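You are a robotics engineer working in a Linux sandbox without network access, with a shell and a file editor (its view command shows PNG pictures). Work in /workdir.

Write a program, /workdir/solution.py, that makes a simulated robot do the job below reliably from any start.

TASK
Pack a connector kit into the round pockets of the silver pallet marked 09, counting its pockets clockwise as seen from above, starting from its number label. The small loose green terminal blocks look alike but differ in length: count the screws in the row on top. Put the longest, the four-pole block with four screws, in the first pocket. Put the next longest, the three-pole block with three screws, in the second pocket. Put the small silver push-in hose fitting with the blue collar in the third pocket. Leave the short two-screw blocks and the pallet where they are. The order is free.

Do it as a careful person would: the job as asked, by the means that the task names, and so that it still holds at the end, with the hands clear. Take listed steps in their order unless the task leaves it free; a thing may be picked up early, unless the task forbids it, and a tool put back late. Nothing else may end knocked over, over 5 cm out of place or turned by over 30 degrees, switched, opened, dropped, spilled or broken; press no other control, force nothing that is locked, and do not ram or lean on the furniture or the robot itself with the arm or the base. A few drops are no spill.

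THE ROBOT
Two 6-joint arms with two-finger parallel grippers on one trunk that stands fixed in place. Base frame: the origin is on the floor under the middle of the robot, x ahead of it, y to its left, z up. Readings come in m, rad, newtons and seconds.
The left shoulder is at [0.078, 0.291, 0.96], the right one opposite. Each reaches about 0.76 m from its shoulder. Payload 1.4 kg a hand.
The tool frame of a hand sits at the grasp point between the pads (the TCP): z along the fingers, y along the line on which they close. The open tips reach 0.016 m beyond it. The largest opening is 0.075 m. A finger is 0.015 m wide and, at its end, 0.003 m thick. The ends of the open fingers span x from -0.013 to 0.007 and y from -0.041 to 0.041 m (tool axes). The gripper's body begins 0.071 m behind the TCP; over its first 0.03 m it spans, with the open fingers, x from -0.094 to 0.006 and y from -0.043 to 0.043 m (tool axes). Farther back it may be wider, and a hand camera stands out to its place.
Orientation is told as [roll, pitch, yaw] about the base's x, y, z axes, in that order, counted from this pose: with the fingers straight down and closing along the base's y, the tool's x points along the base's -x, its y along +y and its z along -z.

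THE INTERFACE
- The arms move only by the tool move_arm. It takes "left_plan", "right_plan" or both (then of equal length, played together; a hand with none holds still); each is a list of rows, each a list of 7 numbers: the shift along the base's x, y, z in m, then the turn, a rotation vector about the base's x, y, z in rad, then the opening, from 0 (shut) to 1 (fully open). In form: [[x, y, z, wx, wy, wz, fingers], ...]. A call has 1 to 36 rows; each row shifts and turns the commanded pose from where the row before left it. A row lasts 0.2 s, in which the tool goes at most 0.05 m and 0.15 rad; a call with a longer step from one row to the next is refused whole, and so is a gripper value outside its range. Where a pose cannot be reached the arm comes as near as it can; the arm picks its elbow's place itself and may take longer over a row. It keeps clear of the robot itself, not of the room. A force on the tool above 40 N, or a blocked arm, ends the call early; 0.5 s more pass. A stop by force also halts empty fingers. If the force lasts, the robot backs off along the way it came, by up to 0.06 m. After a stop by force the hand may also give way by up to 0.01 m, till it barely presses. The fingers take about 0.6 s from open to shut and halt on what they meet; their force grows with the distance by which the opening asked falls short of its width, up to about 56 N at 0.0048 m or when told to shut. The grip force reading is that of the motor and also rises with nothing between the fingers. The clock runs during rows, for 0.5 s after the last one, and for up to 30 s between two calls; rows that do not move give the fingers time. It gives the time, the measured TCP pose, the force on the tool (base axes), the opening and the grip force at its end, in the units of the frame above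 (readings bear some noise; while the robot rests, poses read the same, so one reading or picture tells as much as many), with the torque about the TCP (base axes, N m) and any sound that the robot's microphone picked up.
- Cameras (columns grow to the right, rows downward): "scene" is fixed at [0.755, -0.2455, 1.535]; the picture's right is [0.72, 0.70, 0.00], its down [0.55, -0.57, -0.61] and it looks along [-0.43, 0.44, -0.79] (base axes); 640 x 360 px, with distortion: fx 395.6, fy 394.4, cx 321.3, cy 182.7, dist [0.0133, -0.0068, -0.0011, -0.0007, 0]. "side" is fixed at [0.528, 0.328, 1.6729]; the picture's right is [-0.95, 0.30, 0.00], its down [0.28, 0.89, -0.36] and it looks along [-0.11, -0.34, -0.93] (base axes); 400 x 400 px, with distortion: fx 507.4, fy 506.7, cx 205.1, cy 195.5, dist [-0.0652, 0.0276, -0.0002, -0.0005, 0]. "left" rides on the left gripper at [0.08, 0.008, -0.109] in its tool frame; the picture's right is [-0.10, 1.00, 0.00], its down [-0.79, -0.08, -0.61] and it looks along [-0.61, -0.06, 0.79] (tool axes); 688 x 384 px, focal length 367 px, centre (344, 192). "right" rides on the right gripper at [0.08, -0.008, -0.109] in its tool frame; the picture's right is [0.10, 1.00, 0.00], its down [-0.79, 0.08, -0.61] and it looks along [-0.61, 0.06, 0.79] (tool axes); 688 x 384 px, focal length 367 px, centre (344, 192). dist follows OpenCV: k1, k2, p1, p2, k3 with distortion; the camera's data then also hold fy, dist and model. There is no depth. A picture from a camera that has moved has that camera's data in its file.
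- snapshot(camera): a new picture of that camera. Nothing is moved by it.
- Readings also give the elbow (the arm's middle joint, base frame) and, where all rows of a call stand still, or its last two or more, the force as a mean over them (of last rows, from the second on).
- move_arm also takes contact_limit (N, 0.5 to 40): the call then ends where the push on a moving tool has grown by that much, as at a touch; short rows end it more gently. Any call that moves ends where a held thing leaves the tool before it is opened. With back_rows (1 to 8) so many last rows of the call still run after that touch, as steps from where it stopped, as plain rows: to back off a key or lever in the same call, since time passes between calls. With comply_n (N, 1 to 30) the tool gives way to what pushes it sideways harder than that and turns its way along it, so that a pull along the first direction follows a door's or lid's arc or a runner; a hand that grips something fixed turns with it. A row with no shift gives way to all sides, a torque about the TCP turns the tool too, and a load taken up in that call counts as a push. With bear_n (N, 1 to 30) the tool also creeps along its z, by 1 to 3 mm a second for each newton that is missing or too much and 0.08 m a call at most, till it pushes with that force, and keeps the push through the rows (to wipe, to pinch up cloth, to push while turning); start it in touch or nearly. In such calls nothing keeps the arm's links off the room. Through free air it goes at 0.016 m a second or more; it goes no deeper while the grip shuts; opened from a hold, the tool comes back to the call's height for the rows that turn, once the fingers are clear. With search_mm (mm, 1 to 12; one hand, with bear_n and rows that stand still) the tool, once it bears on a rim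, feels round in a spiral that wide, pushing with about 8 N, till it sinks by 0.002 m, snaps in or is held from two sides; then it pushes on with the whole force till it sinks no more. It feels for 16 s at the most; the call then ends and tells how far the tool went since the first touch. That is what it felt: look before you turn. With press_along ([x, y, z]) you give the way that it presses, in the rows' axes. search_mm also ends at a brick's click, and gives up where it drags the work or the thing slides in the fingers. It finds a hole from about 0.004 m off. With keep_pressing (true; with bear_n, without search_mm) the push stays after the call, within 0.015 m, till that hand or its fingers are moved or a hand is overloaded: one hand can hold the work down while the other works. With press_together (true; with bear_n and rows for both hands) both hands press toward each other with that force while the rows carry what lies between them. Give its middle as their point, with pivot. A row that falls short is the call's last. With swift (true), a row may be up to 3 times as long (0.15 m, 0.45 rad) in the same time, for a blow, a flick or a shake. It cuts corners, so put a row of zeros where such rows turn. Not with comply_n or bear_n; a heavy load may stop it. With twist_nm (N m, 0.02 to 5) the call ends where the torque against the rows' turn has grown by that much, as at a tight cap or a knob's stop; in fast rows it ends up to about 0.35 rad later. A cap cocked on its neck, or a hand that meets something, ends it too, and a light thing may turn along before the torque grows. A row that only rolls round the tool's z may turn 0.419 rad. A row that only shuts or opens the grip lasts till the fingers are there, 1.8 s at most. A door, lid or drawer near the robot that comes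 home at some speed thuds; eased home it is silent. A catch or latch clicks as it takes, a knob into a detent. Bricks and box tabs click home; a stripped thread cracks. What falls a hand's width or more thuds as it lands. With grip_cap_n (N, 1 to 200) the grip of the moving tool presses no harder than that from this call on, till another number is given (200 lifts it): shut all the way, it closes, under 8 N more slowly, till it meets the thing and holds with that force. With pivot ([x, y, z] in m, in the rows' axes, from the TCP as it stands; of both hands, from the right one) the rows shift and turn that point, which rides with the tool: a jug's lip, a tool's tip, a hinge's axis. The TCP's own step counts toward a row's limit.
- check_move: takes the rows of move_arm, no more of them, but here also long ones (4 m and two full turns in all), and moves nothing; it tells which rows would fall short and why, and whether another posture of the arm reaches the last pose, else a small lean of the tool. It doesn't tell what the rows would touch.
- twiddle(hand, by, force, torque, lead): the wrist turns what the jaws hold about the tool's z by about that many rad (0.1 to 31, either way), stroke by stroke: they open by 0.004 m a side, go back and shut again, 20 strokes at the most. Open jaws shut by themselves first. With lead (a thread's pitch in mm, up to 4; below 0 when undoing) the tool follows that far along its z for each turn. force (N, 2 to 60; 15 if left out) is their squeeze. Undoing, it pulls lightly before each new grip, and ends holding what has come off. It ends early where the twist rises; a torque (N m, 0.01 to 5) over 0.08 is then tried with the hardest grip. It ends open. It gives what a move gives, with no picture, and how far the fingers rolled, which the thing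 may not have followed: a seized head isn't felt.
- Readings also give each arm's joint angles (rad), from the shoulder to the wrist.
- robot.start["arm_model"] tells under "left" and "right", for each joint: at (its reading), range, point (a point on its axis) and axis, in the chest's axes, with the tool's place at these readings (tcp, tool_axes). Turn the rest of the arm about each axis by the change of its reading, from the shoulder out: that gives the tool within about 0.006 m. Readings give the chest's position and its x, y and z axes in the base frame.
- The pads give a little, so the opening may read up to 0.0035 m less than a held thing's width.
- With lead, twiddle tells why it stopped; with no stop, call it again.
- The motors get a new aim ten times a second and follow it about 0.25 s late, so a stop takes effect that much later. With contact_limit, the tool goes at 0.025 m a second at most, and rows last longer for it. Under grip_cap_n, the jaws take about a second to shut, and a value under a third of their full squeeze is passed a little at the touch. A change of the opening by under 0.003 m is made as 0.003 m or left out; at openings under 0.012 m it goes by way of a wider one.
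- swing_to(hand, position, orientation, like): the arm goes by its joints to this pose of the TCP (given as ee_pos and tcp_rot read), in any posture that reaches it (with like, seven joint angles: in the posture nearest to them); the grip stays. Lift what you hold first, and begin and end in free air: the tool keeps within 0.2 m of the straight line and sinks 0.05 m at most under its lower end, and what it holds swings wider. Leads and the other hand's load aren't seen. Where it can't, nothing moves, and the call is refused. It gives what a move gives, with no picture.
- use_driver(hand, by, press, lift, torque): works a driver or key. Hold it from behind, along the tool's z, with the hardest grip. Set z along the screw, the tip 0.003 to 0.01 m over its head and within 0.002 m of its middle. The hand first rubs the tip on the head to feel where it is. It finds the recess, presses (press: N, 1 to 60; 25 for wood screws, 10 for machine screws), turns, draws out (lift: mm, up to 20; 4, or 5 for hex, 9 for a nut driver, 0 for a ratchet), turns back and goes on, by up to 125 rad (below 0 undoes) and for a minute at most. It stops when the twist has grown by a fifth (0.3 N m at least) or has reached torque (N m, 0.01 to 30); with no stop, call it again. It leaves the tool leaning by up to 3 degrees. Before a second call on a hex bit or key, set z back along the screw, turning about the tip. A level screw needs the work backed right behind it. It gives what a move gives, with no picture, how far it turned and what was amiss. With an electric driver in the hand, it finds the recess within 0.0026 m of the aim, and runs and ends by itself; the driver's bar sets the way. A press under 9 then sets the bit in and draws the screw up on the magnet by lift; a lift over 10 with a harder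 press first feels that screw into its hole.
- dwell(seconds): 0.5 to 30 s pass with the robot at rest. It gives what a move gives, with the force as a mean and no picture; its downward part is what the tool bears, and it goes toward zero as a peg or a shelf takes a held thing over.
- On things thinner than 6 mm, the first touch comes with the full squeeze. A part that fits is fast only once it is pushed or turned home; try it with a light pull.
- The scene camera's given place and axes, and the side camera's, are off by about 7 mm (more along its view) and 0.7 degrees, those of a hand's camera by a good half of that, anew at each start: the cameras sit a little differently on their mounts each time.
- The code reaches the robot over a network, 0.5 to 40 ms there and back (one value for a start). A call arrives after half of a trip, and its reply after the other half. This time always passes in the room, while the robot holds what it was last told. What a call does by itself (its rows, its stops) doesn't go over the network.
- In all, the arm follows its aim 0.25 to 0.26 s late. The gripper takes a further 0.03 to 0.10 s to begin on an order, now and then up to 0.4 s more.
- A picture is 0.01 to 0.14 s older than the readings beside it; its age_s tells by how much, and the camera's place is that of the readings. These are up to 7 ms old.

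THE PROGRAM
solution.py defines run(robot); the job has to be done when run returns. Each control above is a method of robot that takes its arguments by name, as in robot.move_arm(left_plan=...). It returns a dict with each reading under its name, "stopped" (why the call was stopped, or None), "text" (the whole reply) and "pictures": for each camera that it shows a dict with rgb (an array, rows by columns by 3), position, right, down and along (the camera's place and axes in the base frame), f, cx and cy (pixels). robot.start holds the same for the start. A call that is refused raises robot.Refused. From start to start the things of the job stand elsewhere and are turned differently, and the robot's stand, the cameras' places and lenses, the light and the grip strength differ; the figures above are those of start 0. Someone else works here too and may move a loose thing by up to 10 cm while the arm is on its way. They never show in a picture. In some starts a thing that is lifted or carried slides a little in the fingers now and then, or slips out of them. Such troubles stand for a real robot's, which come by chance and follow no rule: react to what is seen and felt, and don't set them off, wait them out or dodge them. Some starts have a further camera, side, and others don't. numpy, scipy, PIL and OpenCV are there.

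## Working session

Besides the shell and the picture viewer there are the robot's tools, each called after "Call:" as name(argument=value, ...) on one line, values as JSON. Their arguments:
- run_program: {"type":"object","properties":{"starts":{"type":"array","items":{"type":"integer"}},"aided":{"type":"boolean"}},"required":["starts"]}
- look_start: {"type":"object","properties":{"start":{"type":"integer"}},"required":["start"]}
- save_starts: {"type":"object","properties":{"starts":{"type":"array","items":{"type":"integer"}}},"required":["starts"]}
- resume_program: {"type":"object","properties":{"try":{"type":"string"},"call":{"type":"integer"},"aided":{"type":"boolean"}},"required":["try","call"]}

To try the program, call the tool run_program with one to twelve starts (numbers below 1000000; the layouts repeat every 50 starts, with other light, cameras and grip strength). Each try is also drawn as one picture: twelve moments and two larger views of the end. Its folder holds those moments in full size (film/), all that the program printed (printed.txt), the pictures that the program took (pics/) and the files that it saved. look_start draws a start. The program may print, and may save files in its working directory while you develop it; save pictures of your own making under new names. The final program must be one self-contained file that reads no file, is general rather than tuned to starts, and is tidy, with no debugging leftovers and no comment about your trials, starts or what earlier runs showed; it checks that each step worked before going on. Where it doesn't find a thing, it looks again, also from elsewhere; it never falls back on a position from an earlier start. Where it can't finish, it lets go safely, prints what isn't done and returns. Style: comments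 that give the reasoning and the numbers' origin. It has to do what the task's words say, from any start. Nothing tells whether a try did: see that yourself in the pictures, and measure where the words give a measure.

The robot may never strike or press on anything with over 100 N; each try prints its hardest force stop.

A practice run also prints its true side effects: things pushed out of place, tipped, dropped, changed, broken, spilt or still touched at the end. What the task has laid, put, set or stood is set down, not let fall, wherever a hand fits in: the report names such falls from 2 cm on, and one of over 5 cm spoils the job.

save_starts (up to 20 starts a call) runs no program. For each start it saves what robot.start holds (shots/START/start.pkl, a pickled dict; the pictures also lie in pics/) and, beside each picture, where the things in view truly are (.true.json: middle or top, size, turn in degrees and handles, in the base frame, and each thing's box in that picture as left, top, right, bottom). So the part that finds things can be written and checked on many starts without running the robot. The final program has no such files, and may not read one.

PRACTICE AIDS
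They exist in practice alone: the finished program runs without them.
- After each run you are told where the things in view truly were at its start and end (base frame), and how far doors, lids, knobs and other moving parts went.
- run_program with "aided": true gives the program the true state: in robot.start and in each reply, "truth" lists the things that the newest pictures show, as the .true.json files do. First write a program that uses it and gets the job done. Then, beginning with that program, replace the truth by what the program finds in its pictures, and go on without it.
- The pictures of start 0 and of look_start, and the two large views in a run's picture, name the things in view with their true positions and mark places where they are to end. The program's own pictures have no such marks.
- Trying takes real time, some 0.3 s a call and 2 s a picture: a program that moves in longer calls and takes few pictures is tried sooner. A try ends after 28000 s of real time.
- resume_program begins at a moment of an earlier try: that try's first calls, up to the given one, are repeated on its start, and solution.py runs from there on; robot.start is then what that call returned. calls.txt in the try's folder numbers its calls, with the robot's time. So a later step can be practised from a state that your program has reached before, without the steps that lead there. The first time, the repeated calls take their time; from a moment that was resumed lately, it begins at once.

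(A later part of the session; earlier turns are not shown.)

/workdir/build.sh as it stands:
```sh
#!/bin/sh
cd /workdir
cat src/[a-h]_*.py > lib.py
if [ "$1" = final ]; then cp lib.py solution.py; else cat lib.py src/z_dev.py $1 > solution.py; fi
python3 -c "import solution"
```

```bash
cd /workdir && grep -n -A6 "^ *[0-9.]* SLIDE.*('\|^ *[0-9.]* SLIDE 0.0 " runs/034_start61219/log.txt | grep -v PLAN | cut -c1-170 | head -30; grep -n "seen.*fou" runs/034_start61219/log.txt | grep -v "seen |" | cut -c1-140
```

```text
129: 265.4 SLIDE 0.0 0.005 fou(773,2,0°,0,d38) None
130- 279.8 l to [572.3   2.9 910.1  -2.7  42.    0. ] err [-0.5  0.2  0.5 -0.1 -0.  -0.2]
131- 279.8 SNAP 42 left four[771. -13. 787.] thre[614. 182. 818.] push[597.  68. 821.] conv[569. 137. 797.]
132- 279.8  seen | kept two(683,-115,0°,0,d32) fou(773,2,0°,0,d38)
133- 283.2 l to [642.5 111.1 896.4 -42.8  42.    0. ] err [ 0.1  0.7  0.6 -0.1 -0.   0. ]
134- 283.2 SNAP 44 left four[771. -13. 787.] thre[614. 182. 818.] push[597.  68. 821.] conv[569. 137. 797.]
135- 283.2  seen fou(775,0,-5°,0,d34) | kept two(683,-115,0°,0,d32)
--
347: 478.9 SLIDE 0.0 0.005 fou(771,4,-5°,0,d43) None
348- 497.7 r to [ 300.  -470.  1000.   -34.4   11.5    0. ] err [ 0.5  0.7  0.3  0.3 -0.6  0.1]
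349- 504.2 l to [570.8   4.8 910.1  -2.6  42.    0. ] err [-0.5  1.6  0.6  0.2 -0.  -0.1]
350- 504.2 SNAP 136 left four[771. -13. 787.] thre[614. 182. 818.] push[597.  68. 821.] conv[569. 137. 797.]
351- 504.2  seen two(686,-120,0°,0,d33) fou(779,1,5°,0,d38) | kept
352- 507.6 l to [626.  131.  910.1 -42.6  42.    0. ] err [ 0.2  1.  -0.1  0.2  0.2 -0.2]
353- 507.6 SNAP 138 left four[771. -13. 787.] thre[614. 182. 818.] push[597.  68. 821.] conv[569. 137. 797.]
24: 205.4  seen thr(610,182,-15°,31,d25) fou(768,-12,5°,0,d44) | kept two(676,-126,0°,0,d44)
30: 218.9  seen fit(596,80,60°,31,d33) | kept two(676,-126,0°,0,d44) thr(610,182,-15°,31,d25) fou(768,-12,5°,0,d44)
34: 222.2  seen fit(595,78,35°,31,d23) | kept two(676,-126,0°,0,d44) thr(610,182,-15°,31,d25) fou(768,-12,5°,0,d44)
38: 225.9  seen fit(597,79,45°,31,d29) | kept two(676,-126,0°,0,d44) thr(610,182,-15°,31,d25) fou(768,-12,5°,0,d44)
42: 228.6  seen fit(597,80,5°,31,d21) | kept two(676,-126,0°,0,d44) thr(610,182,-15°,31,d25) fou(768,-12,5°,0,d44)
48: 243.8  seen thr(613,194,-10°,31,d25) two(684,-117,0°,0,d36) fou(776,3,5°,0,d39) | kept fit(597,80,5°,31,d21)
56: 249.3  seen thr(613,194,-15°,31,d22) | kept fit(597,80,5°,31,d21) two(684,-117,0°,0,d36) fou(776,3,5°,0,d39)
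60: 252.6  seen two(683,-115,0°,0,d32) thr(614,195,-5°,31,d27) fit(597,79,-120°,31,d20) | kept fou(776,3,5°,0,d39)
66: 257.5  seen fou(773,2,0°,0,d38) | kept two(683,-115,0°,0,d32) thr(614,195,-5°,31,d27) fit(596,79,-120°,31,d20)
71: 262.2  seen thr(613,194,-10°,31,d21) | kept two(683,-115,0°,0,d32) fou(773,2,0°,0,d38)
135: 283.2  seen fou(775,0,-5°,0,d34) | kept two(683,-115,0°,0,d32)
294: 478.9  seen fou(771,4,-5°,0,d43) | kept
351: 504.2  seen two(686,-120,0°,0,d33) fou(779,1,5°,0,d38) | kept
354: 507.6  seen fou(776,-3,0°,0,d38) | kept two(686,-120,0°,0,d33)
357: 509.9  seen fou(777,-0,5°,0,d34) | kept two(686,-120,0°,0,d33)
360: 512.2  seen two(686,-120,0°,0,d32) | kept fou(777,-0,5°,0,d34)
```

```bash
cd /workdir && cp src_ctx7/*.py src/ && ./build.sh final && md5sum solution.py final_v1.py runs/030_start40/solution.py runs/031_start4002/solution.py && grep -c "DEV\|truth\|pickle" solution.py; for d in runs/029_* runs/030_* runs/031_*; do echo "$d: $(grep -c Setback $d/printed.txt) $(tail -1 $d/printed.txt | cut -c1-30)"; done | awk '{n++; if($2>0)s++; print} END{print n, "tries,", s, "with setbacks"}' | grep -v ": 0 The kit"
```

```text
d2f0725e6ea72b94000a4842964bbab0  solution.py
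d2f0725e6ea72b94000a4842964bbab0  final_v1.py
d2f0725e6ea72b94000a4842964bbab0  runs/030_start40/solution.py
d2f0725e6ea72b94000a4842964bbab0  runs/031_start4002/solution.py
0
runs/029_start135: 1 The kit is packed.
runs/029_start136: 1 The kit is packed.
runs/029_start137: 1 The kit is packed.
runs/030_start42: 1 The kit is packed.
runs/030_start44: 1 The kit is packed.
runs/030_start46: 1 The kit is packed.
runs/030_start48: 1 The kit is packed.
runs/031_start1041: 1 The kit is packed.
runs/031_start3193: 1 The kit is packed.
runs/031_start4002: 1 The kit is packed.
runs/031_start5513: 1 The kit is packed.
runs/031_start61219: 5 Not done, as what is left was 
28 tries, 12 with setbacks
```

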